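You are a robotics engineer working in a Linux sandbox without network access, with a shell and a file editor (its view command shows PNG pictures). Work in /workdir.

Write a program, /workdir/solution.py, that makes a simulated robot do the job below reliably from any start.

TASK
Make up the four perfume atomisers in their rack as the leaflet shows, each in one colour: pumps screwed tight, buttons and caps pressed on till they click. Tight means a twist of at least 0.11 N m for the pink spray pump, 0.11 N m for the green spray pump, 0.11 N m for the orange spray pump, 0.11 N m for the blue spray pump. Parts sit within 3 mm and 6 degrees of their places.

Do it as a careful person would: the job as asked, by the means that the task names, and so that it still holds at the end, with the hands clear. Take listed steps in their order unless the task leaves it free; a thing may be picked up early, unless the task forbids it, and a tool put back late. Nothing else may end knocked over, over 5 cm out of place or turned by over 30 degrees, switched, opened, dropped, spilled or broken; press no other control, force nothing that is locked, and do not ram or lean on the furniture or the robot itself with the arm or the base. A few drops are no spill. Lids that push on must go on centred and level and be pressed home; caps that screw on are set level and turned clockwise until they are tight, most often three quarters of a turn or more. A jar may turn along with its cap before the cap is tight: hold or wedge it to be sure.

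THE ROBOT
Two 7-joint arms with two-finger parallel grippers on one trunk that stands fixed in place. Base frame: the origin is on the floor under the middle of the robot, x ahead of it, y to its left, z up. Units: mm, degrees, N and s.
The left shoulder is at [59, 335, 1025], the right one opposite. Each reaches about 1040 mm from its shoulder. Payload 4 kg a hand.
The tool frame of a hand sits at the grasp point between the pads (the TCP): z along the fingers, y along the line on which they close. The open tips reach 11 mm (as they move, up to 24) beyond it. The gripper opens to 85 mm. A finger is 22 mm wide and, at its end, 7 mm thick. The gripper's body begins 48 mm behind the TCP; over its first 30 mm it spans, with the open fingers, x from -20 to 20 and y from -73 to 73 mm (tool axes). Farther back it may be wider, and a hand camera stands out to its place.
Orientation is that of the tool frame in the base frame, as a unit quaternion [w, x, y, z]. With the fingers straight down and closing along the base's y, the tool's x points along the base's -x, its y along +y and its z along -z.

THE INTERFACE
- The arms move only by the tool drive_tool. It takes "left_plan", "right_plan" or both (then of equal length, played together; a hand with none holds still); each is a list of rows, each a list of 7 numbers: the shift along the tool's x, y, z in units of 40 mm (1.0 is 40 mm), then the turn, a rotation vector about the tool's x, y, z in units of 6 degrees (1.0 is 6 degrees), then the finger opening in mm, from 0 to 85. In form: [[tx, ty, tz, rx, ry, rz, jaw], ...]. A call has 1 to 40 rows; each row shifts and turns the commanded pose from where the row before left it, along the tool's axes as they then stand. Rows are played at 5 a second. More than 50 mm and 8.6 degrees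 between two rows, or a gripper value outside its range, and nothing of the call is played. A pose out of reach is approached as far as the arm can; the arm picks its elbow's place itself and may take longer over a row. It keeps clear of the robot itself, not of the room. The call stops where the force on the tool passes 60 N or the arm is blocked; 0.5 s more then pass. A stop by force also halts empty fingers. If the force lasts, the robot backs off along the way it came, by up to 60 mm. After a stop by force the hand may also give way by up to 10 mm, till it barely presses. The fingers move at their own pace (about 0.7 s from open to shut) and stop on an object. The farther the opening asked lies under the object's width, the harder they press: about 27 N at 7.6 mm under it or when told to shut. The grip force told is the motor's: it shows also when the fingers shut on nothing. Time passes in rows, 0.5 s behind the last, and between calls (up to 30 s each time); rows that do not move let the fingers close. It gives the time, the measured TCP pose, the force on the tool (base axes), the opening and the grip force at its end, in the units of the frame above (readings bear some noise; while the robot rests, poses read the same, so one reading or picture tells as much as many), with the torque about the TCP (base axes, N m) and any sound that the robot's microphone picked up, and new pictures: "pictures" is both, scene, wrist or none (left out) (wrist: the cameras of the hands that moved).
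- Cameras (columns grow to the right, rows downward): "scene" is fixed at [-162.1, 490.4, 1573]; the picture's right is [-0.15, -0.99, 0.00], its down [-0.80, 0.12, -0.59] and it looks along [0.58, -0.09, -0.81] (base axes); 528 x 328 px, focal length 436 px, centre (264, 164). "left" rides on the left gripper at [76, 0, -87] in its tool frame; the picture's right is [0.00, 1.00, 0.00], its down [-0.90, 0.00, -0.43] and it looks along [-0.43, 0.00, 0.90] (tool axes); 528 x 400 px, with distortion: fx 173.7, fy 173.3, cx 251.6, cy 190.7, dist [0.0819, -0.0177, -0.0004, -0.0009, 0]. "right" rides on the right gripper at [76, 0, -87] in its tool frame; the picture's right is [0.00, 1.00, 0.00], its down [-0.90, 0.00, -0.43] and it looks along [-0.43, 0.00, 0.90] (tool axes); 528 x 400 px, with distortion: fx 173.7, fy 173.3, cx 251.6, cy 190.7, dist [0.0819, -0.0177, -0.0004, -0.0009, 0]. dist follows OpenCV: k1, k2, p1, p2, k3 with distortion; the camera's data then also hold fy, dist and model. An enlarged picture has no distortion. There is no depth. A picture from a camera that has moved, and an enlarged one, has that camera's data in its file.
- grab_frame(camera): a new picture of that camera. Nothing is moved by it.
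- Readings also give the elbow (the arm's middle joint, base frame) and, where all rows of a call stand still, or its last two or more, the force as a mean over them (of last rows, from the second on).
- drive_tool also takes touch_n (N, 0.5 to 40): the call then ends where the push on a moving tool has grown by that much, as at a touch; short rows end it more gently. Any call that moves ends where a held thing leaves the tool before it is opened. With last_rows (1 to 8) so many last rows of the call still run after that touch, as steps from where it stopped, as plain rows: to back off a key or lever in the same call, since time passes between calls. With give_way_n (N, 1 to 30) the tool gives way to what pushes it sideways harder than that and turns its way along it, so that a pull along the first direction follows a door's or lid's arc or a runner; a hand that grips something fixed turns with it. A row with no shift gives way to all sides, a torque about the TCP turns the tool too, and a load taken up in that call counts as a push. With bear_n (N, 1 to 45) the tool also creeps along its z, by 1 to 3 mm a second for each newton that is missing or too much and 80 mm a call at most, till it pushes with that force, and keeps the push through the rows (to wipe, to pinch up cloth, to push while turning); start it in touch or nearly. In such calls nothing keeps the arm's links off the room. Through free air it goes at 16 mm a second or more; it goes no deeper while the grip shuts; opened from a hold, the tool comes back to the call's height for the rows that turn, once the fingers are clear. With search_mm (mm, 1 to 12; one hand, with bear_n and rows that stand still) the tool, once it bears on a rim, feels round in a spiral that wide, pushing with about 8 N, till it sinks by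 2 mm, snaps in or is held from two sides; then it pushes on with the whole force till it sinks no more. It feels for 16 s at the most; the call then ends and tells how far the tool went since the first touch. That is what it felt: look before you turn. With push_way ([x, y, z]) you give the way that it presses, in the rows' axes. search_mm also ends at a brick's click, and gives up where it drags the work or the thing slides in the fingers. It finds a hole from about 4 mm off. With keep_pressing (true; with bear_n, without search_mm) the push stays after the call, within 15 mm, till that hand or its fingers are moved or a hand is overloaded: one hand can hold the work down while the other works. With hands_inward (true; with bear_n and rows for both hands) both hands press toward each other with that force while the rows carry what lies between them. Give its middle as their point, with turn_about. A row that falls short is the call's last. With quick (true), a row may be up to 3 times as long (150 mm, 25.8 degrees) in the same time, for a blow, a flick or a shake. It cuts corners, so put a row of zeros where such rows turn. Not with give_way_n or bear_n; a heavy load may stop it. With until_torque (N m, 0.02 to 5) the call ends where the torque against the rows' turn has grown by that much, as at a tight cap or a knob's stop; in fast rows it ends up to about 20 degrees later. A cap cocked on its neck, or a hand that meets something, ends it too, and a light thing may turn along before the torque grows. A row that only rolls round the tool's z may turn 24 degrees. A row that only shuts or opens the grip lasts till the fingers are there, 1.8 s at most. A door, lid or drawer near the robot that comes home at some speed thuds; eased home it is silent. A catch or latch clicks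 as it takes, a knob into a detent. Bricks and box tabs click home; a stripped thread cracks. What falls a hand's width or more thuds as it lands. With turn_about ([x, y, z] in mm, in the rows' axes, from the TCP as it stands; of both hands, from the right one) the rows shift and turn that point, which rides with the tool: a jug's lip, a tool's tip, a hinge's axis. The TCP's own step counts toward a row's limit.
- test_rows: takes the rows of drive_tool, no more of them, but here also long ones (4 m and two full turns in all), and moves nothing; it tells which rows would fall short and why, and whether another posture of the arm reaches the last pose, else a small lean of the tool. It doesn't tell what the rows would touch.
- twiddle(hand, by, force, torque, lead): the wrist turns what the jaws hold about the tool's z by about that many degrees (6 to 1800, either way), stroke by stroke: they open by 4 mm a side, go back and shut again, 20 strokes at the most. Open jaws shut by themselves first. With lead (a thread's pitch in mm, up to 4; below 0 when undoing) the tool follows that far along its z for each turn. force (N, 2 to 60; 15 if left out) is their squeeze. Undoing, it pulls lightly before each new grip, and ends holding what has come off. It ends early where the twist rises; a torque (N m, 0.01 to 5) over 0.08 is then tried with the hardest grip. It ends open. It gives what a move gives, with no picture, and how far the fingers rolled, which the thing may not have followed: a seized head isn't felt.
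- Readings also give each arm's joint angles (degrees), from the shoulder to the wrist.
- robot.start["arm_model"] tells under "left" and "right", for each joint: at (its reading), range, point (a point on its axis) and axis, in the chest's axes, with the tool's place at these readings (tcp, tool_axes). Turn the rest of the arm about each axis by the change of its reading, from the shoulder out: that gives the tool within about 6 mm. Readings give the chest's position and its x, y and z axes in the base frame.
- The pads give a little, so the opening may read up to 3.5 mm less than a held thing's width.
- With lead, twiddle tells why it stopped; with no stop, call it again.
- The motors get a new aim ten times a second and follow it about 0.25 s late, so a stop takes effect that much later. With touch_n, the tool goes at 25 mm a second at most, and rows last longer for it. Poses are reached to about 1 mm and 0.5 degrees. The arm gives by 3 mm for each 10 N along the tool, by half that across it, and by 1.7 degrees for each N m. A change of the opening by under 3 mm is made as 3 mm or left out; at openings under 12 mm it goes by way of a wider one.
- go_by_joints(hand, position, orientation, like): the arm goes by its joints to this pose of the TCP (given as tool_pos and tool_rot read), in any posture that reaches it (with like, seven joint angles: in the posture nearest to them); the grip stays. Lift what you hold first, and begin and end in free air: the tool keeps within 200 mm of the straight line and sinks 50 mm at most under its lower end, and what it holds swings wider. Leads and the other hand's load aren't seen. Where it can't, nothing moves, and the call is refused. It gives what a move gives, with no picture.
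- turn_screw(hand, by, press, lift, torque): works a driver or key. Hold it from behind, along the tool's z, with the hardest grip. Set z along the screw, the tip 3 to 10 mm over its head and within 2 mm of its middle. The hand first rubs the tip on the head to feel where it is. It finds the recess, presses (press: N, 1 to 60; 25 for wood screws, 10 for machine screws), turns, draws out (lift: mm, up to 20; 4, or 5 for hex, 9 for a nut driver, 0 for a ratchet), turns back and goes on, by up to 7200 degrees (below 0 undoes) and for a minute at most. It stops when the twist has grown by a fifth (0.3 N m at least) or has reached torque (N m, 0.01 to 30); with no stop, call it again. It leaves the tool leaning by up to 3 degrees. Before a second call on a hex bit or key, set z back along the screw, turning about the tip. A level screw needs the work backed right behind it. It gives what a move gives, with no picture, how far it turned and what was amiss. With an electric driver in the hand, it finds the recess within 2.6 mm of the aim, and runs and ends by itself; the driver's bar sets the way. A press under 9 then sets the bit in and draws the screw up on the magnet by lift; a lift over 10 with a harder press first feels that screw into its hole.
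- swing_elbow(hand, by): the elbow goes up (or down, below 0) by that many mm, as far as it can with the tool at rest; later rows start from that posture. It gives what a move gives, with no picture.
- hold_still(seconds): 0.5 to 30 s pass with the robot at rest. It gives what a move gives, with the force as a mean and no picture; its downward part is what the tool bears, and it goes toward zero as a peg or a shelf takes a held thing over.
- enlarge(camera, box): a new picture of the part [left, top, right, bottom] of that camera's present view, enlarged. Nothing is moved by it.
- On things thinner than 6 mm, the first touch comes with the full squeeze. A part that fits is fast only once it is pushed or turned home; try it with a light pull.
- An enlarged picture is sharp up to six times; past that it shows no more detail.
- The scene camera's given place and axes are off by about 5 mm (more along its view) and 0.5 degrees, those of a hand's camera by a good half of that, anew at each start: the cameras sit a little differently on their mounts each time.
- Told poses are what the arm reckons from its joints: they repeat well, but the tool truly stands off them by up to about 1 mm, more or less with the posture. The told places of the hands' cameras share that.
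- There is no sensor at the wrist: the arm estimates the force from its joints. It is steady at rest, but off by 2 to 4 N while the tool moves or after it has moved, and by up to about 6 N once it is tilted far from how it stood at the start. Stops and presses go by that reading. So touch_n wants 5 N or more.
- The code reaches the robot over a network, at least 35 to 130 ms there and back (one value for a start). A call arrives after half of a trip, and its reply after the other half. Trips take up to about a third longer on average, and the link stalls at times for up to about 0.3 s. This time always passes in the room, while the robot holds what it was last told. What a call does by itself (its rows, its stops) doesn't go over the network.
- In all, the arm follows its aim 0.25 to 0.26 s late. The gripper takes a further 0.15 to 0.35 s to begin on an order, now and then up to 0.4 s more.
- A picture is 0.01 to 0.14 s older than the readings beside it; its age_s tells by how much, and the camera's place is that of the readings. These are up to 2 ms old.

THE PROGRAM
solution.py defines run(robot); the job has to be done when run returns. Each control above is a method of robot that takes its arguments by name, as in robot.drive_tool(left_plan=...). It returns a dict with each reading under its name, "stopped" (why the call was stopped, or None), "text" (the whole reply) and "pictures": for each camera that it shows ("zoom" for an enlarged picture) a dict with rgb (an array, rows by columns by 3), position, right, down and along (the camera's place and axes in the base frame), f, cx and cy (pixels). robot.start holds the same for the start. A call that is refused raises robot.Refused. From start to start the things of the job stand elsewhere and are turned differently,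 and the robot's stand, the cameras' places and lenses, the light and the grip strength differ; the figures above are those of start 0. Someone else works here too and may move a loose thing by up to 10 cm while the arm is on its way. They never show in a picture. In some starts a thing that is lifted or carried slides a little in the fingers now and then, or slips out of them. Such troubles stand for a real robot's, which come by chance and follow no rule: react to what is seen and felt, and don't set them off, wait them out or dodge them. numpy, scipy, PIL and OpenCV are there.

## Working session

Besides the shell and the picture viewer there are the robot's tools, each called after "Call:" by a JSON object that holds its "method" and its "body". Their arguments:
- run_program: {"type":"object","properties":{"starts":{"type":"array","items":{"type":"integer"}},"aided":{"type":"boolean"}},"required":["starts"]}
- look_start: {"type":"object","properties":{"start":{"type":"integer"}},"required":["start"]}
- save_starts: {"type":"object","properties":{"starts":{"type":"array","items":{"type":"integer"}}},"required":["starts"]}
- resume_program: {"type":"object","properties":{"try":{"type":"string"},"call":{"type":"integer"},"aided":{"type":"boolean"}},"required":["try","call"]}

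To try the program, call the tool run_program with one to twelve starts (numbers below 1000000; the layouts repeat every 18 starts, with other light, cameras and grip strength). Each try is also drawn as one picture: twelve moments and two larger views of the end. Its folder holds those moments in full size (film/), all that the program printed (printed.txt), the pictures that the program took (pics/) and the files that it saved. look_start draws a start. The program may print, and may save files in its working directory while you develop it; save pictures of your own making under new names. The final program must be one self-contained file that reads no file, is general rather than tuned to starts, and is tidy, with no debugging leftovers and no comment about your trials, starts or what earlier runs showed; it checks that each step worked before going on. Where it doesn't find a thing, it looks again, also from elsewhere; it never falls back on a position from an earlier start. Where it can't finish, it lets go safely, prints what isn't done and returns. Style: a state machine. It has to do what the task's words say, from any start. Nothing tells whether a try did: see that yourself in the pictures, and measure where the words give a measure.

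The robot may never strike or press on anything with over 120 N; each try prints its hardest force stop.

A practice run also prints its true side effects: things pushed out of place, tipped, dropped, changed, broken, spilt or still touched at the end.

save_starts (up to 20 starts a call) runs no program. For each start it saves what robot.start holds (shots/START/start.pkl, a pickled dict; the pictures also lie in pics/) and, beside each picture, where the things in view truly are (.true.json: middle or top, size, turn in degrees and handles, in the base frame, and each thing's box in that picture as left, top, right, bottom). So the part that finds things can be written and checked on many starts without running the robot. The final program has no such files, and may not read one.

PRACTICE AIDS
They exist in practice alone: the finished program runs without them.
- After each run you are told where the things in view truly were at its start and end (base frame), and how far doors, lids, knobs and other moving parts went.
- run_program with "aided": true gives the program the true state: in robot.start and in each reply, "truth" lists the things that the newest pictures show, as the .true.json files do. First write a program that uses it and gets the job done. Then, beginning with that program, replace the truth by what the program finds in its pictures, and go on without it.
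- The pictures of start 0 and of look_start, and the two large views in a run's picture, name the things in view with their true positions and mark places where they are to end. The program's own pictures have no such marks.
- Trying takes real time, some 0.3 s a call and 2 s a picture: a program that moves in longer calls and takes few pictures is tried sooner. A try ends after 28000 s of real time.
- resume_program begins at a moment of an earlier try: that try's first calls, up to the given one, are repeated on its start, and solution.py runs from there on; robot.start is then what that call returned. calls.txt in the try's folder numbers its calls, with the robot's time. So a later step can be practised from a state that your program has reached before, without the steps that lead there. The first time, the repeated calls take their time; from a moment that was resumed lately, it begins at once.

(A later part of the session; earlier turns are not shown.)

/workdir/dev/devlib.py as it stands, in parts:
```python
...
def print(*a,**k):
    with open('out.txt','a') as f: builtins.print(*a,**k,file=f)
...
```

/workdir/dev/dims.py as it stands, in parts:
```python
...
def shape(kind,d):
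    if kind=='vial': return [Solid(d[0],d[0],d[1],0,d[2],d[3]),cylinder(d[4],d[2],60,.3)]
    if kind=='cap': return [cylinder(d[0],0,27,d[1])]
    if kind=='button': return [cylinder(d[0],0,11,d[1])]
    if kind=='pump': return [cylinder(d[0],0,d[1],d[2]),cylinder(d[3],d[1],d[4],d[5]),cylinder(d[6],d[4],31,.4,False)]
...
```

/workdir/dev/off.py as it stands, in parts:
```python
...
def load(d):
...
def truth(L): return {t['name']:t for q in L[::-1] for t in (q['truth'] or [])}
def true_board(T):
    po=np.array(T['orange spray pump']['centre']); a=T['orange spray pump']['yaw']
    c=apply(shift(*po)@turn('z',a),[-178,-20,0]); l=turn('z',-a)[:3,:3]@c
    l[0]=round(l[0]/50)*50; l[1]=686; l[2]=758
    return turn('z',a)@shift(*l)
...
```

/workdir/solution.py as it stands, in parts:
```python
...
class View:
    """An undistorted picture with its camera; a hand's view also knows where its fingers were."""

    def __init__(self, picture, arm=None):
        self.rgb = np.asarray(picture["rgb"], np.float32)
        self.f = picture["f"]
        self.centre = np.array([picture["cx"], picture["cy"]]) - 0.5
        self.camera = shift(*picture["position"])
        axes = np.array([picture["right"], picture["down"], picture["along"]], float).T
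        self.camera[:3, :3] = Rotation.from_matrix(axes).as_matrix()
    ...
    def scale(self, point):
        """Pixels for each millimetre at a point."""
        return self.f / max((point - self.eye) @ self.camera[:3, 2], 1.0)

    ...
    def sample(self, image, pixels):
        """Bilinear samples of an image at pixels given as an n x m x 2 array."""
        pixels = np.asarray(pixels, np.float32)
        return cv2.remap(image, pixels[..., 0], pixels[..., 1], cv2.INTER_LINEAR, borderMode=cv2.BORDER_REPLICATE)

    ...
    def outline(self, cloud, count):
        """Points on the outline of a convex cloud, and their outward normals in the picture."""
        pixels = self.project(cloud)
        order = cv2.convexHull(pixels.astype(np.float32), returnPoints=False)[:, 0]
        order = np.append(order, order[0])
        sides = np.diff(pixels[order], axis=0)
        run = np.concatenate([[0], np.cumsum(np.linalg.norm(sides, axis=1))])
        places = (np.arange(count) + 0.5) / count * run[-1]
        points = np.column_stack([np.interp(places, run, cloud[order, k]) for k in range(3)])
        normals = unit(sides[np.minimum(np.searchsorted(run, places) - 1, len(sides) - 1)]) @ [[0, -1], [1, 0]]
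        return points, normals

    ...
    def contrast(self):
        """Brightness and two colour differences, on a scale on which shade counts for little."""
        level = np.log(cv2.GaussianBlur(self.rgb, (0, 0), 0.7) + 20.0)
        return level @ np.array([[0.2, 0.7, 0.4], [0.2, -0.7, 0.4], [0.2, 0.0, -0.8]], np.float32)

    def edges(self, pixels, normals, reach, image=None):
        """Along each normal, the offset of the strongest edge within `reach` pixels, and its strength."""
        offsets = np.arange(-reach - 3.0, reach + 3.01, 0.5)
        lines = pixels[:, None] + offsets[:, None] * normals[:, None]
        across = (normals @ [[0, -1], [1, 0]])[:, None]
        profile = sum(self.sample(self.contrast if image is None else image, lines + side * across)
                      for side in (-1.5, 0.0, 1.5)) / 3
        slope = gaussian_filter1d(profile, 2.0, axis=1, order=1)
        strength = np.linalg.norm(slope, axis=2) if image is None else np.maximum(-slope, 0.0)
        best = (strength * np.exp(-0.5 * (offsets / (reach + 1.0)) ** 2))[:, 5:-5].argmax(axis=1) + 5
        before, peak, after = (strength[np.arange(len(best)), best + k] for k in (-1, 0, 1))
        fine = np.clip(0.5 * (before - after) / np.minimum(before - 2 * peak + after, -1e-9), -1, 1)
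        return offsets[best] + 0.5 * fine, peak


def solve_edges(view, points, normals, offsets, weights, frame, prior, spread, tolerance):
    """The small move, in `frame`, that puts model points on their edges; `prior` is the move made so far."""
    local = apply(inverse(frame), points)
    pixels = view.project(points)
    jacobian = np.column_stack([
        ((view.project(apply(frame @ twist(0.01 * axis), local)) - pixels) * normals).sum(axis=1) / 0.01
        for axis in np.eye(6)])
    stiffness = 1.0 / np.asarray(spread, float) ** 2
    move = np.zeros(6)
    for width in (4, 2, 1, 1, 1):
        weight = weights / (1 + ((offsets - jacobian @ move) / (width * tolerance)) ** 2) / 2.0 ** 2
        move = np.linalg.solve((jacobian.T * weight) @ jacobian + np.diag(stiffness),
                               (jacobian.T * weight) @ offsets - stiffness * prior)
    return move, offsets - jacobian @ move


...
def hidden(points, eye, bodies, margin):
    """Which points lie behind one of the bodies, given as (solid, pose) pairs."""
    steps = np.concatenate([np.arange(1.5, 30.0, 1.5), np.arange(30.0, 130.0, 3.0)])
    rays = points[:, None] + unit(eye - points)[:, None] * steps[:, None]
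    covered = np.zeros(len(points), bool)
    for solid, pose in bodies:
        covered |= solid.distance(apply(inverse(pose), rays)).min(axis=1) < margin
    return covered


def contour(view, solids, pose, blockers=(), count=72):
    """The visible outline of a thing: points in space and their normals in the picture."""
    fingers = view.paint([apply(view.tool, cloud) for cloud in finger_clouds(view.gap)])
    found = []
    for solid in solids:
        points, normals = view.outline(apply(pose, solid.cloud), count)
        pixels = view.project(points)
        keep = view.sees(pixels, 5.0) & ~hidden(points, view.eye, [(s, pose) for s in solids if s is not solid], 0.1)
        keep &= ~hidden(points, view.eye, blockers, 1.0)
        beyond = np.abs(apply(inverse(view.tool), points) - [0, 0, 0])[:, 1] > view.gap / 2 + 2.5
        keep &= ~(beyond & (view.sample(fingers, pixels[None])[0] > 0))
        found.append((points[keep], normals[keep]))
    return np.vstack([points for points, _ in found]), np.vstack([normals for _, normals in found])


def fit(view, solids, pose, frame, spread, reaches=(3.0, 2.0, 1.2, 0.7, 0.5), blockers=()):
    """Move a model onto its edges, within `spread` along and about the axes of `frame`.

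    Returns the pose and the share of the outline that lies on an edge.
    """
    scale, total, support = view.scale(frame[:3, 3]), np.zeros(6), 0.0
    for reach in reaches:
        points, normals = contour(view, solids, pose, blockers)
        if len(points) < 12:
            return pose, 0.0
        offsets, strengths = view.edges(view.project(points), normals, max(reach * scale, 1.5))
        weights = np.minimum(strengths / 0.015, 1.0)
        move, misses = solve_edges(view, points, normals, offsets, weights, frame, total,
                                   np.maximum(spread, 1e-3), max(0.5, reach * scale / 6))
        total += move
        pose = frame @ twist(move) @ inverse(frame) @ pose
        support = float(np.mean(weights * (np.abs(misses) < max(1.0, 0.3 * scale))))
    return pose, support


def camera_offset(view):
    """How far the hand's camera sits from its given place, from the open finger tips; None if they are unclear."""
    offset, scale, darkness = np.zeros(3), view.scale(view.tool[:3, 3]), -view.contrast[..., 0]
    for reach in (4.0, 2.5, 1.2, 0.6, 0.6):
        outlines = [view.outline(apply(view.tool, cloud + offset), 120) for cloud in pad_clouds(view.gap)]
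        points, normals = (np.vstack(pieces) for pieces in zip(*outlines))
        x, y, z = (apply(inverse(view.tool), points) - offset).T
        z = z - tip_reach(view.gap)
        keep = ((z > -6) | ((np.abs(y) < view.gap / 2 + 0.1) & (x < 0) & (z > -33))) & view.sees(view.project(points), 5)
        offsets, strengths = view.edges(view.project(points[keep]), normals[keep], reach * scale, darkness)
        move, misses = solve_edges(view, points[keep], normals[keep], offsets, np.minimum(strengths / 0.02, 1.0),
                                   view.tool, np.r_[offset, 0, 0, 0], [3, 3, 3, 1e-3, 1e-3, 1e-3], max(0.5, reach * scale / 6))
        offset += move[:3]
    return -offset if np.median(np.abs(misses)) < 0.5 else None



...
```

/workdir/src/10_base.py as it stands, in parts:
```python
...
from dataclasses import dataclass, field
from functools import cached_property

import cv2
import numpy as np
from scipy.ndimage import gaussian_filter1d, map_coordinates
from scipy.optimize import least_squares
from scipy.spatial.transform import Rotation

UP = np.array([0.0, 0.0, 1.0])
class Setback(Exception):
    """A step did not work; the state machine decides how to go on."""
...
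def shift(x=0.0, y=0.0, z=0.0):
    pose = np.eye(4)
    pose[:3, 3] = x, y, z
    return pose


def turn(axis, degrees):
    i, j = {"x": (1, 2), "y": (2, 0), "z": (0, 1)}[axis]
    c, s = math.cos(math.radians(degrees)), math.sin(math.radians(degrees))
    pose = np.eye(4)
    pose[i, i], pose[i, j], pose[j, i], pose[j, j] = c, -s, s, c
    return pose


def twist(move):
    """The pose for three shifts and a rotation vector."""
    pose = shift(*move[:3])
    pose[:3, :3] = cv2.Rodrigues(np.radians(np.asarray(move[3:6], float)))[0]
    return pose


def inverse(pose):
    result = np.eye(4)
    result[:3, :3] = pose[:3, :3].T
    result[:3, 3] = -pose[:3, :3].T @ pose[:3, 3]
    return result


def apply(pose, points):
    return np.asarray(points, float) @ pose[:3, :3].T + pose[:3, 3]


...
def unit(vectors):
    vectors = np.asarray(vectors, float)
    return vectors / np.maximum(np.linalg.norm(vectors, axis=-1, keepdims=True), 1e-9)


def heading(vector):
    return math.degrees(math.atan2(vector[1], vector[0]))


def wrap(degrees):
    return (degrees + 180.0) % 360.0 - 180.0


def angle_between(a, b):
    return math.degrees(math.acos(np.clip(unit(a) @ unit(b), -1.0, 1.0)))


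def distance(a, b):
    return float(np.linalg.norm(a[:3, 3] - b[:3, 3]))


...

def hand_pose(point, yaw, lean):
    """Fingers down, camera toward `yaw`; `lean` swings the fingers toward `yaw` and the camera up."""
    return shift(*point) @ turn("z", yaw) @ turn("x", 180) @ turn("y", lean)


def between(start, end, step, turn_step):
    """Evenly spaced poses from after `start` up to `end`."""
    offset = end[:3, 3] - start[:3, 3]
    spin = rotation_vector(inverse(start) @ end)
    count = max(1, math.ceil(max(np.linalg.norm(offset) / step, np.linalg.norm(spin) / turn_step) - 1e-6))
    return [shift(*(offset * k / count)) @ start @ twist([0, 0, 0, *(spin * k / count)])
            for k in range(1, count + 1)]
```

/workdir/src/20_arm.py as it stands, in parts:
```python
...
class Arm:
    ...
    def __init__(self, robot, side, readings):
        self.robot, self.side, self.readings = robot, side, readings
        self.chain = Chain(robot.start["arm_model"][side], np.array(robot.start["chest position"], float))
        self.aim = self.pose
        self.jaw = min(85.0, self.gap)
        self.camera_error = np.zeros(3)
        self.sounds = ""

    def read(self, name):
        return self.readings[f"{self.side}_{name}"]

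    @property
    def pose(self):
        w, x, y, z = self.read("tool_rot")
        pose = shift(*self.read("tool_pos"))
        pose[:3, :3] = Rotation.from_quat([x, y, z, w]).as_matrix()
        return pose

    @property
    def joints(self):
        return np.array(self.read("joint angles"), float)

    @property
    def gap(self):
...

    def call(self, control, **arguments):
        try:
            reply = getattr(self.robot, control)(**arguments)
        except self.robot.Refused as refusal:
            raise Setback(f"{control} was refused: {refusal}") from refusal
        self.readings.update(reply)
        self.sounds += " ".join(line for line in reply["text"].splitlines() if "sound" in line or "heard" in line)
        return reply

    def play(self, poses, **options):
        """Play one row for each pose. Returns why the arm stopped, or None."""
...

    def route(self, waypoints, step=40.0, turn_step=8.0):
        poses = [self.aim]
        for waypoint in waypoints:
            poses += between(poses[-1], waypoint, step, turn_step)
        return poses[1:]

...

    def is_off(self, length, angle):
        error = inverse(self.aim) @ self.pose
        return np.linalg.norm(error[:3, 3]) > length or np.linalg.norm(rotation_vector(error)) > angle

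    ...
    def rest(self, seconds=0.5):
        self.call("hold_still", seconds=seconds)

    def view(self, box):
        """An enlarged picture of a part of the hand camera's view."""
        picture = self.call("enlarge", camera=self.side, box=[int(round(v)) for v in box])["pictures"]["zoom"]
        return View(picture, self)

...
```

View /workdir/dev/a.png

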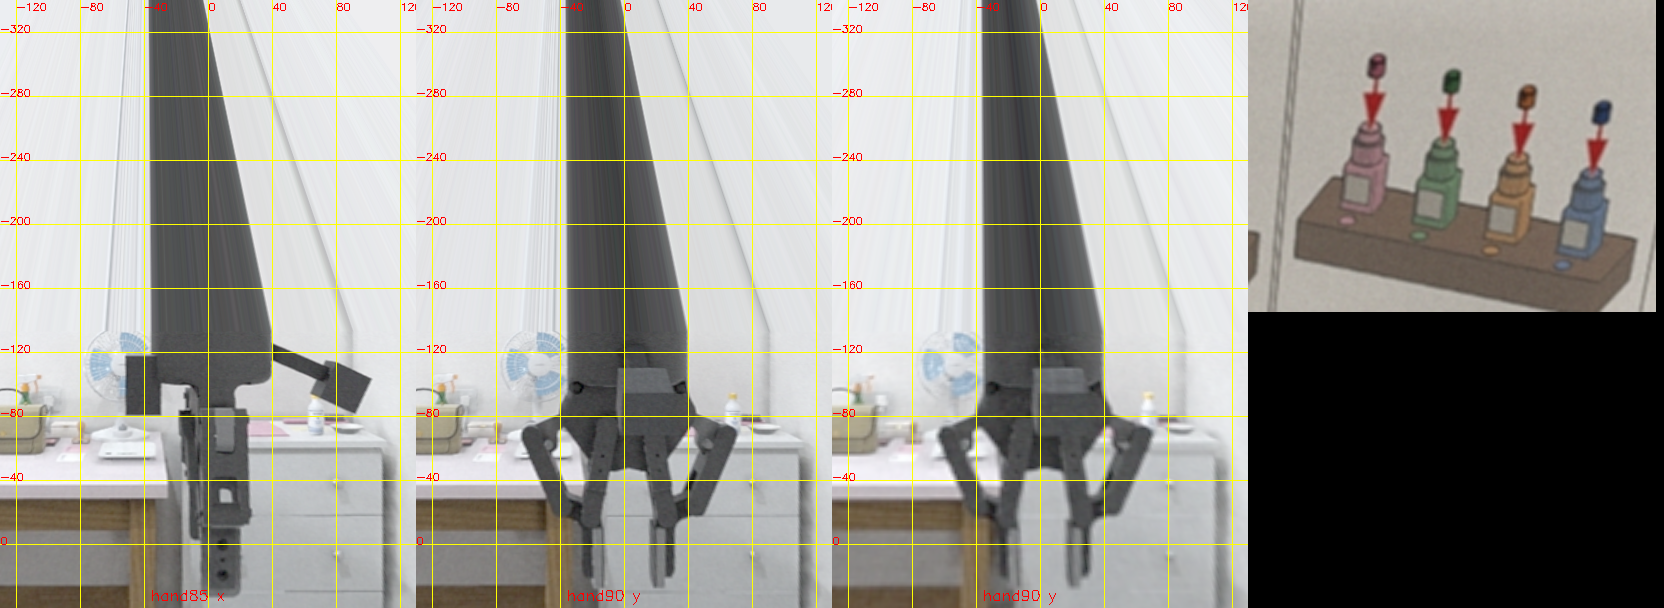

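```bash
cd /workdir && mkdir -p old && cp -r src old/src1 && python3 - <<'E'
s=open('src/10_base.py').read()
s=s.replace("from functools import cached_property\n","from enum import Enum, auto\nfrom functools import cached_property, lru_cache\n").replace("from scipy.ndimage import gaussian_filter1d, map_coordinates\nfrom scipy.optimize import least_squares\n","from scipy.ndimage import gaussian_filter1d\n")
s=s.replace('''def wrap(degrees):''','''def toward(degrees):
    return np.array([math.cos(math.radians(degrees)), math.sin(math.radians(degrees)), 0.0])


def wrap(degrees):''')
s=s.replace('''def distance(a, b):
    return float(np.linalg.norm(a[:3, 3] - b[:3, 3]))
''','''def apart(a, b):
    """The level distance between two points."""
    return math.hypot(a[0] - b[0], a[1] - b[1])
''')
s=s.replace('''def hand_pose(point''','''def turned_about(point, degrees, pose):
    """The pose after a turn about the upright line through a point."""
    return shift(*point) @ turn("z", degrees) @ shift(*-point) @ pose


def hand_pose(point''')
s=s.replace('''def between(start''','''def hand_angles(pose):
    """The yaw and the lean of a hand."""
    yaw = heading(pose[:3, 1]) + 90.0
    return yaw, math.degrees(math.atan2(pose[:3, 2] @ toward(yaw), -pose[2, 2]))


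def between(start''').replace("def between(start, end, step, turn_step):","def between(start, end, step=30.0, turn_step=7.0):")
open('src/10_base.py','w').write(s)
E
cat > src/15_shapes.py <<'E'
# ---------------------------------------------------------------- shapes

@dataclass(eq=False)
class Solid:
    """A prism along z with a rounded rectangle for its section and bevelled ends."""

    half_x: float
    half_y: float
    corner: float
    bottom: float
    top: float
    bevel: float = 0.0
    x: float = 0.0
    y: float = 0.0

    def __post_init__(self):
        angles = np.radians(np.arange(0, 360, 10) + 5.0)
        outward = np.column_stack([np.cos(angles), np.sin(angles)])
        core = np.sign(outward) * [self.half_x - self.corner, self.half_y - self.corner] + [self.x, self.y]
        rings = ((self.bottom, self.bevel), (self.bottom + self.bevel, 0.0),
                 (self.top - self.bevel, 0.0), (self.top, self.bevel))
        self.cloud = np.vstack([np.column_stack([core + outward * (self.corner - inset), np.full(len(core), z)])
                                for z, inset in rings])

    def side_distance(self, points):
        flat = np.abs(points[..., :2] - [self.x, self.y]) - [self.half_x - self.corner, self.half_y - self.corner]
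        return np.linalg.norm(np.maximum(flat, 0), axis=-1) + np.minimum(flat.max(axis=-1), 0) - self.corner

    def distance(self, points):
        """Signed distance of points that are given in the solid's frame."""
        side = self.side_distance(points)
        end = np.abs(points[..., 2] - (self.top + self.bottom) / 2) - (self.top - self.bottom) / 2
        return np.hypot(np.maximum(side, 0), np.maximum(end, 0)) + np.minimum(np.maximum(side, end), 0)


def cylinder(radius, bottom, top, bevel=0.0, x=0.0, y=0.0):
    return Solid(radius, radius, radius, bottom, top, bevel, x, y)


def block(half_x, half_y, bottom, top, x=0.0, y=0.0):
    return Solid(half_x, half_y, 0.5, bottom, top, 0.0, x, y)


@dataclass(eq=False)
class Kind:
    """A kind of part. Its origin lies in the middle of its bottom, its front faces -y."""

    name: str
    coloured: list
    white: list
    pinch: float             # the height at which the fingers take it
    mouth: float             # the height, over the vial's bottom, at which it meets what takes it
    seat: float              # the height, over the vial's bottom, at which it ends
    mark: tuple = ()         # height and half size of the white mark on its front

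    @property
    def solids(self):
        return self.coloured + self.white

    @property
    def radius(self):
        return self.coloured[0].half_x

    @property
    def height(self):
        return self.coloured[-1].top

    @cached_property
    def cloud(self):
        return np.vstack([solid.cloud for solid in self.solids])


VIAL = Kind("vial", [Solid(13.9, 13.9, 2.0, 0.0, 50.3, 2.0), cylinder(8.5, 50.3, 60.0, 0.3)], [],
            pinch=40.0, mouth=18.0, seat=0.0, mark=(26.0, 7.0))
PUMP = Kind("pump", [cylinder(12.5, 0.0, 15.0, 1.0), cylinder(9.0, 15.0, 23.0, 0.5)],
            [cylinder(2.0, 23.0, 31.0, 0.4), cylinder(3.0, -10.0, 0.0), cylinder(1.5, -40.0, -10.0)],
            pinch=10.0, mouth=100.0, seat=50.3)
BUTTON = Kind("button", [cylinder(6.35, 0.0, 11.0, 0.8)], [], pinch=9.0, mouth=81.3, seat=75.0, mark=(7.7, 1.0))
CAP = Kind("cap", [cylinder(12.4, 0.0, 27.0, 0.8)], [], pinch=18.0, mouth=86.0, seat=65.3)
KINDS = (VIAL, PUMP, BUTTON, CAP)    # in the leaflet's order
UPRIGHT, LYING, INVERTED = 0, 90, 180    # a part's stance is the angle of its axis from the vertical


@dataclass(eq=False)
class Part:
    colour: str
    kind: Kind
    pose: np.ndarray
    score: float = 1.0       # how well it matched the picture
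    slant: float = 0.0       # how far from straight down it was seen
    faced: bool = False      # whether the pose tells where its front is

    def __str__(self):
        return f"{self.colour} {self.kind.name}"

    @property
    def middle(self):
        return apply(self.pose, [0, 0, self.kind.height / 2])

    @property
    def stance(self):
        return 90 * round(angle_between(self.pose[:3, 2], UP) / 90)

    @property
    def bodies(self):
        return [(solid, self.pose) for solid in self.kind.solids]

    @property
    def clouds(self):
        return [apply(self.pose, solid.cloud) for solid in self.kind.coloured]


def resting(kind, stance, point, yaw):
    """The pose of a part that rests on a point; if it lies, its top points toward `yaw`."""
    height = kind.radius if stance == LYING else kind.height / 2
    return shift(*point) @ shift(z=height) @ turn("z", yaw) @ turn("y", stance) @ shift(z=-kind.height / 2)


CAMERA = shift(76, 0, -87) @ turn("y", -25.5) @ turn("z", 90)    # in the tool frame
PAD = Solid(11.0, 19.0, 5.0, 0.0, 6.5)
PINCH = 16.0    # how far beyond the tool's centre the pads take a part
OPEN = 85.0


def tip_reach(gap):
    """How far the finger tips stand beyond the tool's centre at this opening."""
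    return math.sqrt(57.5 ** 2 - (gap / 2 - 5.7) ** 2) - 33.0


def pad_clouds(gap):
    x, along, out = PAD.cloud.T
    return [np.column_stack([x, side * (gap / 2 + out), along - PAD.half_y + tip_reach(gap)]) for side in (1, -1)]


def finger_sections(gap):
    """Sections of a finger from its tip to the gripper's body: half width, inner y, outer y and z."""
    half, tip = gap / 2, tip_reach(gap)
    return np.array([(11, half, half + 7.5, tip), (11, half, half + 8, tip - 5), (12, half, half + 15, tip - 7),
                     (12, half, half + 15, tip - 35), (17, half, half + 32, tip - 39),
                     (20, max(half - 15, 0), half / 3 + 60, -47), (20, 0, half / 3 + 60, -48), (20, 0, 73, -80)])


def finger_clouds(gap):
    """Convex pieces, in the tool frame, that cover the fingers."""
    rings = [np.array([[x, y, z] for x in (-width, width) for y in (inner, outer)])
             for width, inner, outer, z in finger_sections(gap)]
    return [np.vstack(pair) * [1, side, 1] for pair in zip(rings, rings[1:]) for side in (1, -1)]


def grid(xs, ys, zs, spacing):
    """Points that fill a box which is given by three ranges."""
    axes = [np.linspace(low, high, math.ceil(abs(high - low) / spacing) + 1) for low, high in (xs, ys, zs)]
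    return np.array(list(itertools.product(*axes)))


@lru_cache(maxsize=None)
def hand_cloud(gap):
    """Points, in the tool frame, on everything of a hand that could hit something."""
    pieces, sections = [], finger_sections(gap)
    for near, far in zip(sections, sections[1:]):
        for width, inner, outer, z in np.linspace(near, far, math.ceil((near[3] - far[3]) / 9), endpoint=False):
            pieces += [grid((-width, width), (side * inner, side * outer), (z, z), 11.0) for side in (1, -1)]
    pieces += [grid((40, 104), (-17, 17), (-80, -118), 13.0), grid((-55, -30), (-17, 17), (-78, -118), 13.0)]
    for radius, z in [(41, -80), (41, -98), (41, -120)] + [(55, z) for z in range(-150, -380, -25)]:
        pieces.append(np.array([radius * toward(angle) + [0, 0, z] for angle in range(0, 360, 20)]))
    return np.vstack(pieces)


E
rm src/25_shapes.py
cat > src/30_view.py <<'E'
# ---------------------------------------------------------------- pictures

COLOURS = {"pink": (338.0, 22.0, 0.25), "green": (128.0, 42.0, 0.2),    # hue, its tolerance, least saturation
           "orange": (27.0, 14.0, 0.6), "blue": (218.0, 26.0, 0.3)}


def ramp(values, low, high):
    return np.clip((values - low) / (high - low), 0.0, 1.0)


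class View:
    """An undistorted picture with its camera; a hand's view also knows where its fingers were."""

    def __init__(self, picture, arm=None):
        self.rgb = np.asarray(picture["rgb"], np.float32)
        self.f = picture["f"]
        self.centre = np.array([picture["cx"], picture["cy"]]) - 0.5
        self.camera = shift(*picture["position"])
        axes = np.array([picture["right"], picture["down"], picture["along"]], float).T
        self.camera[:3, :3] = Rotation.from_matrix(axes).as_matrix()
        self.tool, self.gap = (arm.pose, arm.gap) if arm else (None, None)
        if arm:
            self.camera[:3, 3] += self.tool[:3, :3] @ arm.camera_error

    @property
    def eye(self):
        return self.camera[:3, 3]

    def project(self, points):
        local = (np.asarray(points, float) - self.eye) @ self.camera[:3, :3]
        return self.centre + self.f * local[..., :2] / np.maximum(local[..., 2:], 1.0)

    def on_level(self, pixels, z):
        """Where the lines of sight through these pixels meet the height z."""
        flat = (np.asarray(pixels, float) - self.centre) / self.f
        rays = np.concatenate([flat, np.ones_like(flat[..., :1])], axis=-1) @ self.camera[:3, :3].T
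        return self.eye + rays * ((z - self.eye[2]) / np.minimum(rays[..., 2:], -1e-3))

    def scale(self, point):
        """Pixels for each millimetre at a point."""
        return self.f / max((point - self.eye) @ self.camera[:3, 2], 1.0)

    def sees(self, pixels, border=2.0):
        rows, columns = self.rgb.shape[:2]
        return np.all((pixels >= border) & (pixels <= np.array([columns, rows]) - 1 - border), axis=-1)

    def sample(self, image, pixels):
        """Bilinear samples of an image at pixels given as an n x m x 2 array."""
        pixels = np.asarray(pixels, np.float32)
        return cv2.remap(image, pixels[..., 0], pixels[..., 1], cv2.INTER_LINEAR, borderMode=cv2.BORDER_REPLICATE)

    def at(self, image, points):
        """An image's values where these points appear."""
        return self.sample(image, self.project(points)[None])[0]

    def paint(self, clouds, grow=0):
        """A mask of what the convex hulls of these point clouds cover, grown by some pixels."""
        mask = np.zeros(self.rgb.shape[:2], np.uint8)
        for cloud in clouds:
            corners = cv2.convexHull(np.clip(self.project(cloud), -1e4, 1e4).astype(np.float32))
            cv2.fillConvexPoly(mask, np.round(corners * 16).astype(np.int32), 1, shift=4)
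        return grown(mask, grow)

    @cached_property
    def fingers(self):
        return self.paint([] if self.tool is None else [apply(self.tool, cloud) for cloud in finger_clouds(self.gap)])

    @cached_property
    def tones(self):
        """Hue, saturation and brightness, after the colour cast is taken out."""
        smooth = cv2.GaussianBlur(self.rgb, (0, 0), 0.7)
        top = smooth.max(axis=2)
        grey = (top > 60) & (top < 245) & (top - smooth.min(axis=2) < 0.25 * top)
        if grey.mean() > 0.1:
            cast = np.median(smooth[grey] / smooth[grey].mean(axis=1, keepdims=True), axis=0)
            smooth = smooth / cast.astype(np.float32)
        hue, saturation, brightness = cv2.split(cv2.cvtColor(smooth, cv2.COLOR_RGB2HSV))
        return hue, saturation * brightness / (brightness + 8.0), brightness

    def tint(self, colour, least=None):
        """From 0 to 1, how surely each pixel has the hue of a colour and at least this saturation."""
        hue, saturation, _ = self.tones
        middle, tolerance, usual = COLOURS[colour]
        least = usual if least is None else least
        near = ramp(np.abs(wrap(hue - middle)), 1.2 * tolerance, 0.8 * tolerance)
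        return near * ramp(saturation, least - 0.08, least + 0.08)

    @cached_property
    def colours(self):
        return {colour: self.tint(colour) for colour in COLOURS}

    @cached_property
    def contrast(self):
        """Brightness and two colour differences, on a scale on which shade counts for little."""
        level = np.log(cv2.GaussianBlur(self.rgb, (0, 0), 0.7) + 20.0)
        return level @ np.array([[0.2, 0.7, 0.4], [0.2, -0.7, 0.4], [0.2, 0.0, -0.8]], np.float32)

    def outline(self, cloud, count):
        """Points on the outline of a convex cloud, and their outward normals in the picture."""
        pixels = self.project(cloud)
        order = cv2.convexHull(pixels.astype(np.float32), returnPoints=False)[:, 0]
        order = np.append(order, order[0])
        sides = np.diff(pixels[order], axis=0)
        run = np.concatenate([[0], np.cumsum(np.linalg.norm(sides, axis=1))])
        places = (np.arange(count) + 0.5) / count * run[-1]
        points = np.column_stack([np.interp(places, run, cloud[order, k]) for k in range(3)])
        normals = unit(sides[np.minimum(np.searchsorted(run, places) - 1, len(sides) - 1)]) @ [[0, -1], [1, 0]]
        return points, normals

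    def slopes(self, pixels, normals, offsets, image):
        """The slope of an image along each normal, at offsets that lie half a pixel apart."""
        lines = pixels[:, None] + offsets[:, None] * normals[:, None]
        across = (normals @ [[0, -1], [1, 0]])[:, None]
        profile = sum(self.sample(image, lines + side * across) for side in (-1.5, 0.0, 1.5)) / 3
        return gaussian_filter1d(profile, 2.0, axis=1, order=1)

    def edges(self, pixels, normals, reach, image=None):
        """Along each normal, the offset of the strongest edge within `reach` pixels, and its strength.

        With an image of its own, only edges at which that image falls outward count.
        """
        offsets = np.arange(-reach - 3.0, reach + 3.01, 0.5)
        slope = self.slopes(pixels, normals, offsets, self.contrast if image is None else image)
        strength = np.linalg.norm(slope, axis=2) if image is None else np.maximum(-slope, 0.0)
        best = (strength * np.exp(-0.5 * (offsets / (reach + 1.0)) ** 2))[:, 5:-5].argmax(axis=1) + 5
        before, peak, after = (strength[np.arange(len(best)), best + k] for k in (-1, 0, 1))
        fine = np.clip(0.5 * (before - after) / np.minimum(before - 2 * peak + after, -1e-9), -1, 1)
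        return offsets[best] + 0.5 * fine, peak


def grown(mask, pixels):
    return cv2.dilate(mask, cv2.getStructuringElement(cv2.MORPH_ELLIPSE, (2 * round(pixels) + 1,) * 2))


E
cat > src/35_fit.py <<'E'
# ---------------------------------------------------------------- fitting models to pictures

def hidden(points, eye, bodies, margin):
    """Which points lie behind one of the bodies, given as (solid, pose) pairs."""
    steps = np.concatenate([np.arange(1.5, 30.0, 1.5), np.arange(30.0, 130.0, 3.0)])
    rays = points[:, None] + unit(eye - points)[:, None] * steps[:, None]
    covered = np.zeros(len(points), bool)
    for solid, pose in bodies:
        covered |= solid.distance(apply(inverse(pose), rays)).min(axis=1) < margin
    return covered


def contour(view, solids, pose, blockers=()):
    """The visible outline of a thing: points in space and their normals in the picture."""
    outlines = []
    for solid in solids:
        points, normals = view.outline(apply(pose, solid.cloud), int(np.clip(12 * math.sqrt(solid.half_x), 24, 100)))
        others = [(other, pose) for other in solids if other is not solid and other.top > other.bottom]
        in_hand = apply(inverse(view.tool), points)
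        between_fingers = (np.abs(in_hand[:, 1]) < view.gap / 2 + 2.0) & (np.linalg.norm(in_hand, axis=1) < 70.0)
        keep = view.sees(view.project(points), 5.0) & (between_fingers | (view.at(view.fingers, points) == 0))
        keep &= ~hidden(points, view.eye, others, 0.1) & ~hidden(points, view.eye, blockers, 1.0)
        outlines.append((points[keep], normals[keep]))
    return tuple(np.vstack(pieces) for pieces in zip(*outlines))


def solve_edges(view, points, normals, offsets, weights, frame, prior, spread, tolerance):
    """The small move, in `frame`, that puts model points on their edges; `prior` is the move made so far."""
    local = apply(inverse(frame), points)
    pixels = view.project(points)
    jacobian = np.column_stack([
        ((view.project(apply(frame @ twist(0.01 * axis), local)) - pixels) * normals).sum(axis=1) / 0.01
        for axis in np.eye(6)])
    stiffness = 1.0 / np.maximum(spread, 1e-3) ** 2
    move = np.zeros(6)
    for width in (4, 2, 1, 1, 1):
        weight = weights / (1 + ((offsets - jacobian @ move) / (width * tolerance)) ** 2) / 2.0 ** 2
        move = np.linalg.solve((jacobian.T * weight) @ jacobian + np.diag(stiffness),
                               (jacobian.T * weight) @ offsets - stiffness * prior)
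    return move, offsets - jacobian @ move


def slide_onto_edges(view, solids, pose, reach, blockers=()):
    """The pose, moved level by up to `reach`, at which most of the outline lies on strong edges."""
    points, normals = contour(view, solids, pose, blockers)
    if len(points) < 12:
        return pose
    middle = points.mean(axis=0)
    span = math.ceil(reach * view.scale(middle))
    offsets = np.arange(-1.5 * span, 1.5 * span + 0.1, 0.5)
    padded = np.pad(cv2.GaussianBlur(view.contrast, (0, 0), 0.25 * view.scale(middle)),
                    ((span, span), (span, span), (0, 0)), mode="edge")
    slope_y, slope_x = np.gradient(padded, axis=(0, 1))
    votes = np.zeros((2 * span + 1, 2 * span + 1))
    for (u, v), (nx, ny) in zip(np.round(view.project(points)).astype(int), normals):
        window = np.s_[v:v + 2 * span + 1, u:u + 2 * span + 1]
        votes += np.sqrt(np.linalg.norm(slope_x[window] * nx + slope_y[window] * ny, axis=2))
    step = np.array(np.unravel_index(votes.argmax(), votes.shape))[::-1] - span
    return shift(*(view.on_level(view.project(middle) + step, middle[2]) - middle)) @ pose


def fit(view, solids, pose, frame, spread, reaches=(2.0, 1.2, 0.7, 0.5), blockers=()):
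    """Move a model onto its edges, within `spread` along and about the axes of `frame`.

    Returns the pose and the share of the outline that lies on an edge.
    """
    scale, total, support = view.scale(frame[:3, 3]), np.zeros(6), 0.0
    for reach in reaches:
        points, normals = contour(view, solids, pose, blockers)
        if len(points) < 12:
            return pose, 0.0
        offsets, strengths = view.edges(view.project(points), normals, max(reach * scale, 2.0))
        weights = np.minimum(strengths / 0.015, 1.0)
        move, misses = solve_edges(view, points, normals, offsets, weights, frame, total, spread,
                                   max(0.5, reach * scale / 6))
        total += move
        pose = frame @ twist(move) @ inverse(frame) @ pose
        support = float(np.mean(weights * (np.abs(misses) < max(1.0, 0.3 * scale))))
    return pose, support


def camera_offset(view):
    """How far the hand's camera sits from its given place, from the open finger tips; None if they are unclear."""
    offset, scale, darkness = np.zeros(3), view.scale(view.tool[:3, 3]), -view.contrast[..., 0]
    for reach in (4.0, 2.5, 1.2, 0.6, 0.6):
        outlines = [view.outline(apply(view.tool, cloud + offset), 120) for cloud in pad_clouds(view.gap)]
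        points, normals = (np.vstack(pieces) for pieces in zip(*outlines))
        x, y, z = (apply(inverse(view.tool), points) - offset - [0, 0, tip_reach(view.gap)]).T
        keep = (z > -6) | ((np.abs(y) < view.gap / 2 + 0.1) & (x < 0) & (z > -33))
        keep &= view.sees(view.project(points), 5)
        offsets, strengths = view.edges(view.project(points[keep]), normals[keep], reach * scale, darkness)
        weights = np.minimum(strengths / 0.02, 1.0)
        move, misses = solve_edges(view, points[keep], normals[keep], offsets, weights, view.tool,
                                   np.r_[offset, 0, 0, 0], [3, 3, 3, 0, 0, 0], max(0.5, reach * scale / 6))
        offset += move[:3]
    return -offset if np.mean(weights * (np.abs(misses) < 0.8)) > 0.75 else None


E
sed -i '/offsets = np.arange(-1.5 \* span/d' src/35_fit.py
cat > src/40_bench.py <<'E'
# ---------------------------------------------------------------- the work board

USUAL_BOARD_HEIGHT = 758.0    # only the first guess; the rack's size in the pictures gives the true height
POCKETS = (-96.0, -32.0, 32.0, 96.0)
POCKET_Y, POCKET_FLOOR, DOT_Y = 38.0, 10.0, 7.0
TABLE = block(900, 600, -80, -18)
BOARD = block(365, 170, -18, 0)
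RACK = Solid(135, 37.5, 5, 0, 28, y=30)
STAND = block(98, 13, 0, 45, x=260.5, y=20)
BATTENS = [block(81, 47, 0, 13, y=30), block(144, 22, 0, 13, y=30)]
LEAFLET = block(260, 100, -18, 270, y=308)
DOTS = [cylinder(7, RACK.top, RACK.top, x=x, y=DOT_Y) for x in POCKETS]
RIMS = [block(14.6, 14.6, RACK.top, RACK.top, x=x, y=POCKET_Y) for x in POCKETS]


class Bench:
    """The work board and what is on it. Its frame has x along the rack and y away from the robot."""

    def __init__(self, pose, colours):
        self.pose = pose
        self.colours = colours    # of the rack's dots, from left to right
        self.loose = []
        self.fitted = []

    def local(self, points):
        return apply(inverse(self.pose), points)

    def pocket(self, colour):
        """The pose of a colour's vial in its pocket."""
        return self.pose @ shift(POCKETS[self.colours.index(colour)], POCKET_Y, POCKET_FLOOR)

    def ground(self, point):
        """What a thing at this point rests on."""
        local = self.local(point)
        return next((solid for solid in (STAND, RACK, BOARD) if solid.side_distance(local) < 0), TABLE)

    def height(self, ground):
        return self.pose[2, 3] + ground.top

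    def under(self, point):
        return np.array([point[0], point[1], self.height(self.ground(point))])

    def holds(self, point):
        """Whether a point lies where a part could be."""
        x, y, _ = self.local(point)
        return abs(x) < 620 and -290 < y < (195 if abs(x) < 280 else 290)

    def bodies(self, but=()):
        return [body for part in self.loose + self.fitted if part not in but for body in part.bodies]

    def obstacles(self, near, but=()):
        """The fixtures, and the parts near a point."""
        fixtures = [(solid, self.pose) for solid in (TABLE, BOARD, RACK, STAND, LEAFLET, *BATTENS)]
        return fixtures + [(solid, pose) for solid, pose in self.bodies(but) if apart(pose[:3, 3], near) < 330]


def clearance(points, bodies, enough=20.0):
    """The least distance between some points and some bodies, up to `enough`."""
    least = enough
    for solid, pose in bodies:
        low = points[points[:, 2] < pose[2, 3] + solid.top * max(pose[2, 2], 0) + 15.0 + enough]
        if len(low):
            least = min(least, solid.distance((low - pose[:3, 3]) @ pose[:3, :3]).min())
    return least


E
cat > src/50_find.py <<'E'
# ---------------------------------------------------------------- finding things in pictures

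def blobs(view, mask, z):
    """The patches of a mask: for each its pixels, its place at the height z and its area in square mm."""
    count, labels, stats, centres = cv2.connectedComponentsWithStats(mask.astype(np.uint8))
    for k in range(1, count):
        if stats[k, cv2.CC_STAT_AREA] >= 10:
            point = view.on_level(centres[k], z)
            yield labels == k, point, stats[k, cv2.CC_STAT_AREA] / view.scale(point) ** 2


def dot_colours(view, pose):
    """The colours of the rack's dots, from left to right, and how clearly each shows."""
    offsets = np.array([radius * toward(angle) for radius in (2.0, 4.5) for angle in range(0, 360, 45)])
    hue, saturation, brightness = view.tones
    shown = np.zeros((len(DOTS), len(COLOURS)))
    for k, colour in enumerate(COLOURS):
        tint = view.tint(colour, 0.15)
        for i, dot in enumerate(DOTS):
            inside, around = (apply(pose, scale * offsets + [dot.x, dot.y, dot.top]) for scale in (1.0, 2.5))
            if view.sees(view.project(inside)).all():
                step = np.median(view.at(view.contrast, inside), axis=0) - np.median(view.at(view.contrast, around[8:]), axis=0)
                shown[i, k] = view.at(tint, inside).mean() * ramp(np.linalg.norm(step), 0.05, 0.2)
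    order = max(itertools.permutations(range(len(COLOURS))), key=lambda order: shown[range(len(DOTS)), order].sum())
    return [list(COLOURS)[k] for k in order], shown[range(len(DOTS)), order]


def guess_rack(view):
    """The board's pose from a row of colour dots on dark wood, with a score; None if there is no such row."""
    z = USUAL_BOARD_HEIGHT + RACK.top
    dots = [point for colour in COLOURS for _, point, area in blobs(view, view.colours[colour] > 0.5, z)
            if 40 < area < 320 and 350 < np.linalg.norm(point[:2]) < 1000]
    hue, saturation, _ = view.tones
    wood = ((np.abs(wrap(hue - 15.0)) < 25.0) & (saturation > 0.15) & (saturation < 0.65)).astype(np.float32)
    top = np.vstack([grid((-128, 128), (y, y), (RACK.top, RACK.top), 16.0) for y in (-2, 18, 60)])
    best = None
    for a, b in itertools.permutations(dots, 2):
        across = toward(heading(b - a) + 90.0)
        for i, j in itertools.combinations(range(len(POCKETS)), 2):
            if abs(apart(a, b) / (POCKETS[j] - POCKETS[i]) - 1) > 0.1 or across @ a < 0:
                continue
            pose = shift(*(a + b) / 2) @ turn("z", heading(b - a)) @ shift(-(POCKETS[i] + POCKETS[j]) / 2, -DOT_Y, -RACK.top)
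            points = apply(pose, top)
            wooden = np.mean(view.at(wood, points) * view.sees(view.project(points)))
            found = sum(any(apart(apply(pose, [x, DOT_Y, 0]), dot) < 8 for dot in dots) for x in POCKETS)
            score = found + 2 * wooden + 0.01 * (j - i)
            if found >= 3 and wooden > 0.5 and (best is None or score > best[0]):
                best = score, pose
    return best


def poses_for(bench, view, pixel, area):
    """Each way in which a part could rest so that it shows at this pixel with about this area."""
    for kind, ground in itertools.product(KINDS, (STAND, RACK, BOARD, TABLE)):
        if area < 0.6 * kind.radius * kind.height:
            continue
        if ground is STAND:
            stances = [UPRIGHT] if kind is PUMP else []
        else:
            stances = [LYING] if kind is PUMP else [UPRIGHT, LYING]
        for stance in stances:
            point = view.on_level(pixel, bench.height(ground) + (kind.radius if stance == LYING else kind.height / 2))
            if bench.ground(point) is ground:
                for yaw in yaws_to_try(kind, stance):
                    yield kind, resting(kind, stance, bench.under(point), yaw)


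def yaws_to_try(kind, stance):
    if stance == LYING:
        return range(0, 180 if len(kind.coloured) == 1 else 360, 15)
    return range(0, 90, 15) if kind is VIAL else [0]


def match(view, evidence, part, patch):
    """Slide a part's silhouette over a patch of evidence (1 for its colour, -1 against); returns the area it explains."""
    scale = view.scale(part.middle)
    rim = max(2, round(2.5 * scale))
    pixels = [view.project(cloud) for cloud in part.clouds]
    corner = np.floor(np.vstack(pixels).min(axis=0)) - rim - 1
    size = (np.ceil(np.vstack(pixels).max(axis=0)) - corner + rim + 2).astype(int)
    fine = np.zeros(3 * size[::-1], np.uint8)
    for outline in pixels:
        corners = cv2.convexHull(((outline - corner) * 3 + 1).astype(np.float32))
        cv2.fillConvexPoly(fine, np.round(corners * 16).astype(np.int32), 255, shift=4)
    inside = cv2.resize(fine, tuple(size), interpolation=cv2.INTER_AREA).astype(np.float32) / 255
    around = grown(inside, rim) - inside
    left, top, width, height = patch
    first = np.minimum([left, top], [left + width, top + height] - size) - rim
    extent = np.maximum([left + width, top + height], np.array([left, top]) + size) + rim - first
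    window = cv2.warpAffine(evidence, np.float32([[1, 0, -first[0]], [0, 1, -first[1]]]), tuple(extent))
    gains = cv2.matchTemplate(window, inside, cv2.TM_CCORR) - cv2.matchTemplate(np.maximum(window, 0), around, cv2.TM_CCORR)
    _, gain, _, place = cv2.minMaxLoc(gains)
    middle = part.middle
    part.pose = shift(*(view.on_level(view.project(middle) + first + place - corner, middle[2]) - middle)) @ part.pose
    part.score = gain / inside.sum()
    part.slant = angle_between(view.eye - middle, UP)
    return gain


def spot_parts(view, bench):
    """The loose parts that a view shows in full."""
    known = [cloud for part in bench.fitted for cloud in part.clouds] + [apply(bench.pose, dot.cloud) for dot in DOTS]
    free = 1 - (view.paint(known, 3.0 * view.f / (view.eye[2] - bench.pose[2, 3])) | grown(view.fingers, 2))
    any_colour = np.minimum(sum(view.colours.values()), 1.0)
    parts = []
    for colour, tint in view.colours.items():
        evidence = ((2 * tint - 1) * (1 - any_colour + tint) * free).astype(np.float32)
        for _ in range(2):
            for patch, point, area in list(blobs(view, evidence > 0, bench.pose[2, 3] + 15.0)):
                if not (45 < area < 5000 and bench.holds(point)):
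                    continue
                box = cv2.boundingRect(patch.astype(np.uint8))
                tries = [Part(colour, *way) for way in poses_for(bench, view, view.project(point), area)]
                part = max(tries, key=lambda part: match(view, evidence, part, box), default=None)
                if part is None or part.score < 0.2:
                    evidence[patch] = 0
                    continue
                evidence[view.paint(part.clouds, 2.5 * view.scale(point)) > 0] = 0
                outline = np.vstack(part.clouds)
                if view.sees(view.project(outline), 0).all() and view.at(view.fingers, outline).mean() < 0.05:
                    parts.append(part)
    return parts


def is_gone(view, part):
    """Whether a view shows the bare ground where a part was thought to be."""
    silhouette = view.paint(part.clouds) > 0
    if not view.sees(view.project(np.vstack(part.clouds))).all() or view.fingers[silhouette].any():
        return False
    return sum(view.colours.values())[silhouette].mean() < 0.1


E
python3 - <<'E'
s=open('/workdir/src/20_arm.py').read()
a=s.index('    def route(self');b=s.index('    def is_off(')
s=s[:a]+'''    def move(self, poses):
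        """Play poses through free air, and check that the hand arrived."""
        stopped = self.play(poses)
        if stopped:
            raise Setback(f"the {self.side} arm was stopped: {stopped}")
        if self.is_off(2.5, 1.0):
            self.rest()
        if self.is_off(2.5, 1.0):
            self.aim = self.pose
            if self.play(between(self.aim, poses[-1])) or self.is_off(3.0, 1.5):
                self.aim = self.pose
                raise Setback(f"the {self.side} arm fell short")

    def line(self, pose, step=30.0):
        self.move(between(self.aim, pose, step))

'''+s[b:]
s=s.replace("        self.camera_error = np.zeros(3)\n","        self.camera_errors = []\n").replace('''    def call(self''','''    @property
    def camera_error(self):
        return np.median(self.camera_errors, axis=0) if self.camera_errors else np.zeros(3)

    def call(self''').replace('min(85.0, self.gap)','min(OPEN, self.gap)').replace('''" ".join(line for line in reply["text"].splitlines() if "sound" in line or "heard" in line)''','''"".join(line for line in reply["text"].splitlines() if line.startswith("heard"))''')
open('/workdir/src/20_arm.py','w').write(s)
E
cat > dev/t1.py <<'E'
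exec(open('/workdir/dev/off.py').read())
import time
ims=[]
for d in ('007_start0','007_start12','007_start8'):
    try: L=load(d)
    except Exception: continue
    T=truth(L);B=true_board(T); bench=Bench(B,list(COLOURS))
    for q in L:
        if q['tag'] in('start','home','survey'):
            v=view(q); t=time.time(); g=guess_rack(v)
            print(d,q['i'],q['tag'],g and (round(g[0],2),(g[1]-B)[:3,3],round(heading(g[1][:3,0])-heading(B[:3,0]),1),dot_colours(v,g[1])),round(time.time()-t,2))
        if q['tag']=='survey':
            t=time.time(); P=spot_parts(v,bench); print('   time',time.time()-t)
            for p in P:
                n=min((n for n in T if n.startswith(p.colour)),key=lambda n:apart(T[n]['centre'],p.middle))
                print('    ',p,p.stance,round(p.score,2),round(p.slant),'|',n.split()[-1],T[n]['tilt'],round(apart(T[n]['centre'],p.middle),1))
E
python3 dev/t1.py
```

```text
007_start0 1 start (np.float32(4.86), array([-0.85, -2.35,  0.  ]), -0.1, (['pink', 'green', 'orange', 'blue'], array([1., 1., 1., 1.]))) 0.06
007_start0 2 start (np.float32(5.87), array([-1.46,  1.34,  0.  ]), 0.1, (['pink', 'green', 'orange', 'blue'], array([1., 1., 1., 1.]))) 0.06
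007_start0 3 home (np.float32(5.94), array([2.46, 2.14, 0.  ]), -0.1, (['pink', 'green', 'orange', 'blue'], array([1., 1., 1., 1.]))) 0.06
007_start0 4 home (np.float32(6.0), array([1.99, 2.34, 0.  ]), -0.3, (['pink', 'green', 'orange', 'blue'], array([1., 1., 1., 1.]))) 0.06
007_start0 5 home None 0.05
007_start0 6 home None 0.04
007_start0 7 home None 0.04
007_start0 8 home None 0.04
007_start0 9 survey None 0.05
   time 0.32163333892822266
     pink vial 0 0.77 31 | vial 0 2.1
     pink button 0 0.77 15 | button 0 2.4
     orange button 90 0.55 26 | button 0 3.3
     blue cap 90 0.78 28 | vial 0 17.2
     blue button 0 0.75 16 | button 0 3.6
007_start0 11 survey (np.float32(6.02), array([1.07, 2.25, 0.  ]), -0.1, (['pink', 'green', 'orange', 'blue'], array([1., 1., 1., 1.]))) 0.06
   time 0.39008283615112305
     pink cap 0 0.91 35 | cap 0 2.2
     pink vial 0 0.42 23 | vial 0 3.6
     green button 0 0.8 4 | button 0 2.7
     green cap 0 0.84 12 | cap 0 1.1
007_start0 13 survey None 0.04
   time 0.48283958435058594
     pink cap 0 0.89 28 | cap 0 2.6
     pink pump 0 0.74 18 | pump 0 3.5
     green pump 0 0.69 15 | pump 0 1.5
     orange pump 0 0.75 26 | pump 0 2.7
     orange cap 90 0.71 33 | vial 0 24.5
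     blue cap 0 0.79 28 | cap 180 2.9
     blue pump 0 0.68 13 | pump 0 3.4
007_start12 1 start (np.float32(4.25), array([ 2.38, -5.53,  0.  ]), 0.2, (['pink', 'green', 'orange', 'blue'], array([1.  , 0.  , 1.  , 0.98]))) 0.05
007_start12 2 start (np.float32(4.65), array([ -5.44, -65.21,   0.  ]), 0.1, (['green', 'orange', 'blue', 'pink'], array([0.99, 1.  , 0.98, 0.  ]))) 0.05
007_start12 3 home None 0.04
007_start12 4 home None 0.04
007_start12 5 home None 0.04
007_start12 6 home (np.float32(4.34), array([-366.16, -765.83,    0.  ]), -87.4, (['orange', 'pink', 'green', 'blue'], array([0.14, 0.  , 0.  , 0.  ]))) 0.06
007_start12 7 home None 0.04
007_start12 8 home None 0.04
007_start12 9 survey None 0.04
   time 0.2559683322906494
     pink button 90 0.39 21 | button 0 1.6
     green cap 90 0.87 19 | vial 0 12.5
     blue button 0 0.72 21 | button 0 1.1
007_start12 11 survey (np.float32(6.03), array([6.11, 1.74, 0.  ]), -0.1, (['pink', 'green', 'orange', 'blue'], array([1., 1., 1., 1.]))) 0.05
   time 0.6289913654327393
     pink button 90 0.29 21 | cap 0 80.0
     pink cap 0 0.9 7 | cap 0 6.8
     pink button 0 0.85 37 | button 0 6.6
     green button 0 0.24 12 | cap 0 127.4
     green cap 0 0.81 14 | cap 0 5.8
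     orange cap 90 0.78 30 | vial 0 21.5
     blue button 0 0.71 32 | button 0 7.8
     blue cap 90 0.83 18 | vial 0 13.9
     blue cap 0 0.8 15 | cap 0 4.7
007_start12 13 survey None 0.04
   time 0.52785325050354
     pink pump 0 0.72 19 | pump 0 7.4
     green pump 0 0.72 16 | pump 0 6.3
     green button 0 0.77 38 | button 0 6.8
     orange pump 90 0.77 27 | cap 0 7.8
     orange pump 0 0.75 27 | pump 0 6.7
     blue pump 0 0.71 14 | pump 0 7.4
007_start8 1 start (np.float32(4.23), array([ 0.68, -0.97,  0.  ]), 0.4, (['pink', 'green', 'orange', 'blue'], array([1.  , 0.98, 0.  , 1.  ]))) 0.05
007_start8 2 start None 0.04
007_start8 3 home (np.float32(4.08), array([-0.87, 68.87,  0.  ]), -0.1, (['blue', 'pink', 'green', 'orange'], array([0., 1., 1., 1.]))) 0.05
007_start8 4 home None 0.04
007_start8 5 home None 0.04
007_start8 6 home (np.float32(5.15), array([-3.33, -8.51,  0.  ]), 0.3, (['pink', 'green', 'orange', 'blue'], array([0.  , 1.  , 1.  , 0.94]))) 0.05
007_start8 7 home None 0.04
007_start8 8 home None 0.04
007_start8 9 survey None 0.04
   time 0.46056532859802246
     pink vial 0 0.66 8 | vial 0 2.0
     pink button 0 0.74 14 | button 0 2.3
     green cap 90 0.78 11 | vial 0 6.1
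     orange cap 90 0.57 37 | vial 0 22.1
     blue button 0 0.79 28 | button 0 1.1
     blue cap 90 0.77 20 | vial 0 13.3
     blue button 90 0.21 20 | vial 0 10.7
007_start8 11 survey (np.float32(6.03), array([ 1.63, -1.47,  0.  ]), 0.2, (['pink', 'green', 'orange', 'blue'], array([1., 1., 1., 1.]))) 0.06
   time 0.2865755558013916
     pink button 0 0.81 34 | button 0 4.7
     pink button 90 0.43 24 | cap 0 10.0
     orange cap 90 0.69 36 | vial 0 20.8
     blue cap 0 0.86 8 | cap 0 2.8
007_start8 13 survey None 0.04
   time 0.2996032238006592
     pink pump 0 0.68 18 | pump 0 2.4
     pink cap 0 0.84 31 | cap 0 4.6
     green cap 0 0.77 27 | cap 180 1.2
     green pump 0 0.64 15 | pump 0 1.6
     orange pump 0 0.73 26 | pump 0 3.6
     orange pump 90 0.77 29 | cap 0 3.9
     blue pump 0 0.64 13 | pump 0 2.6
```

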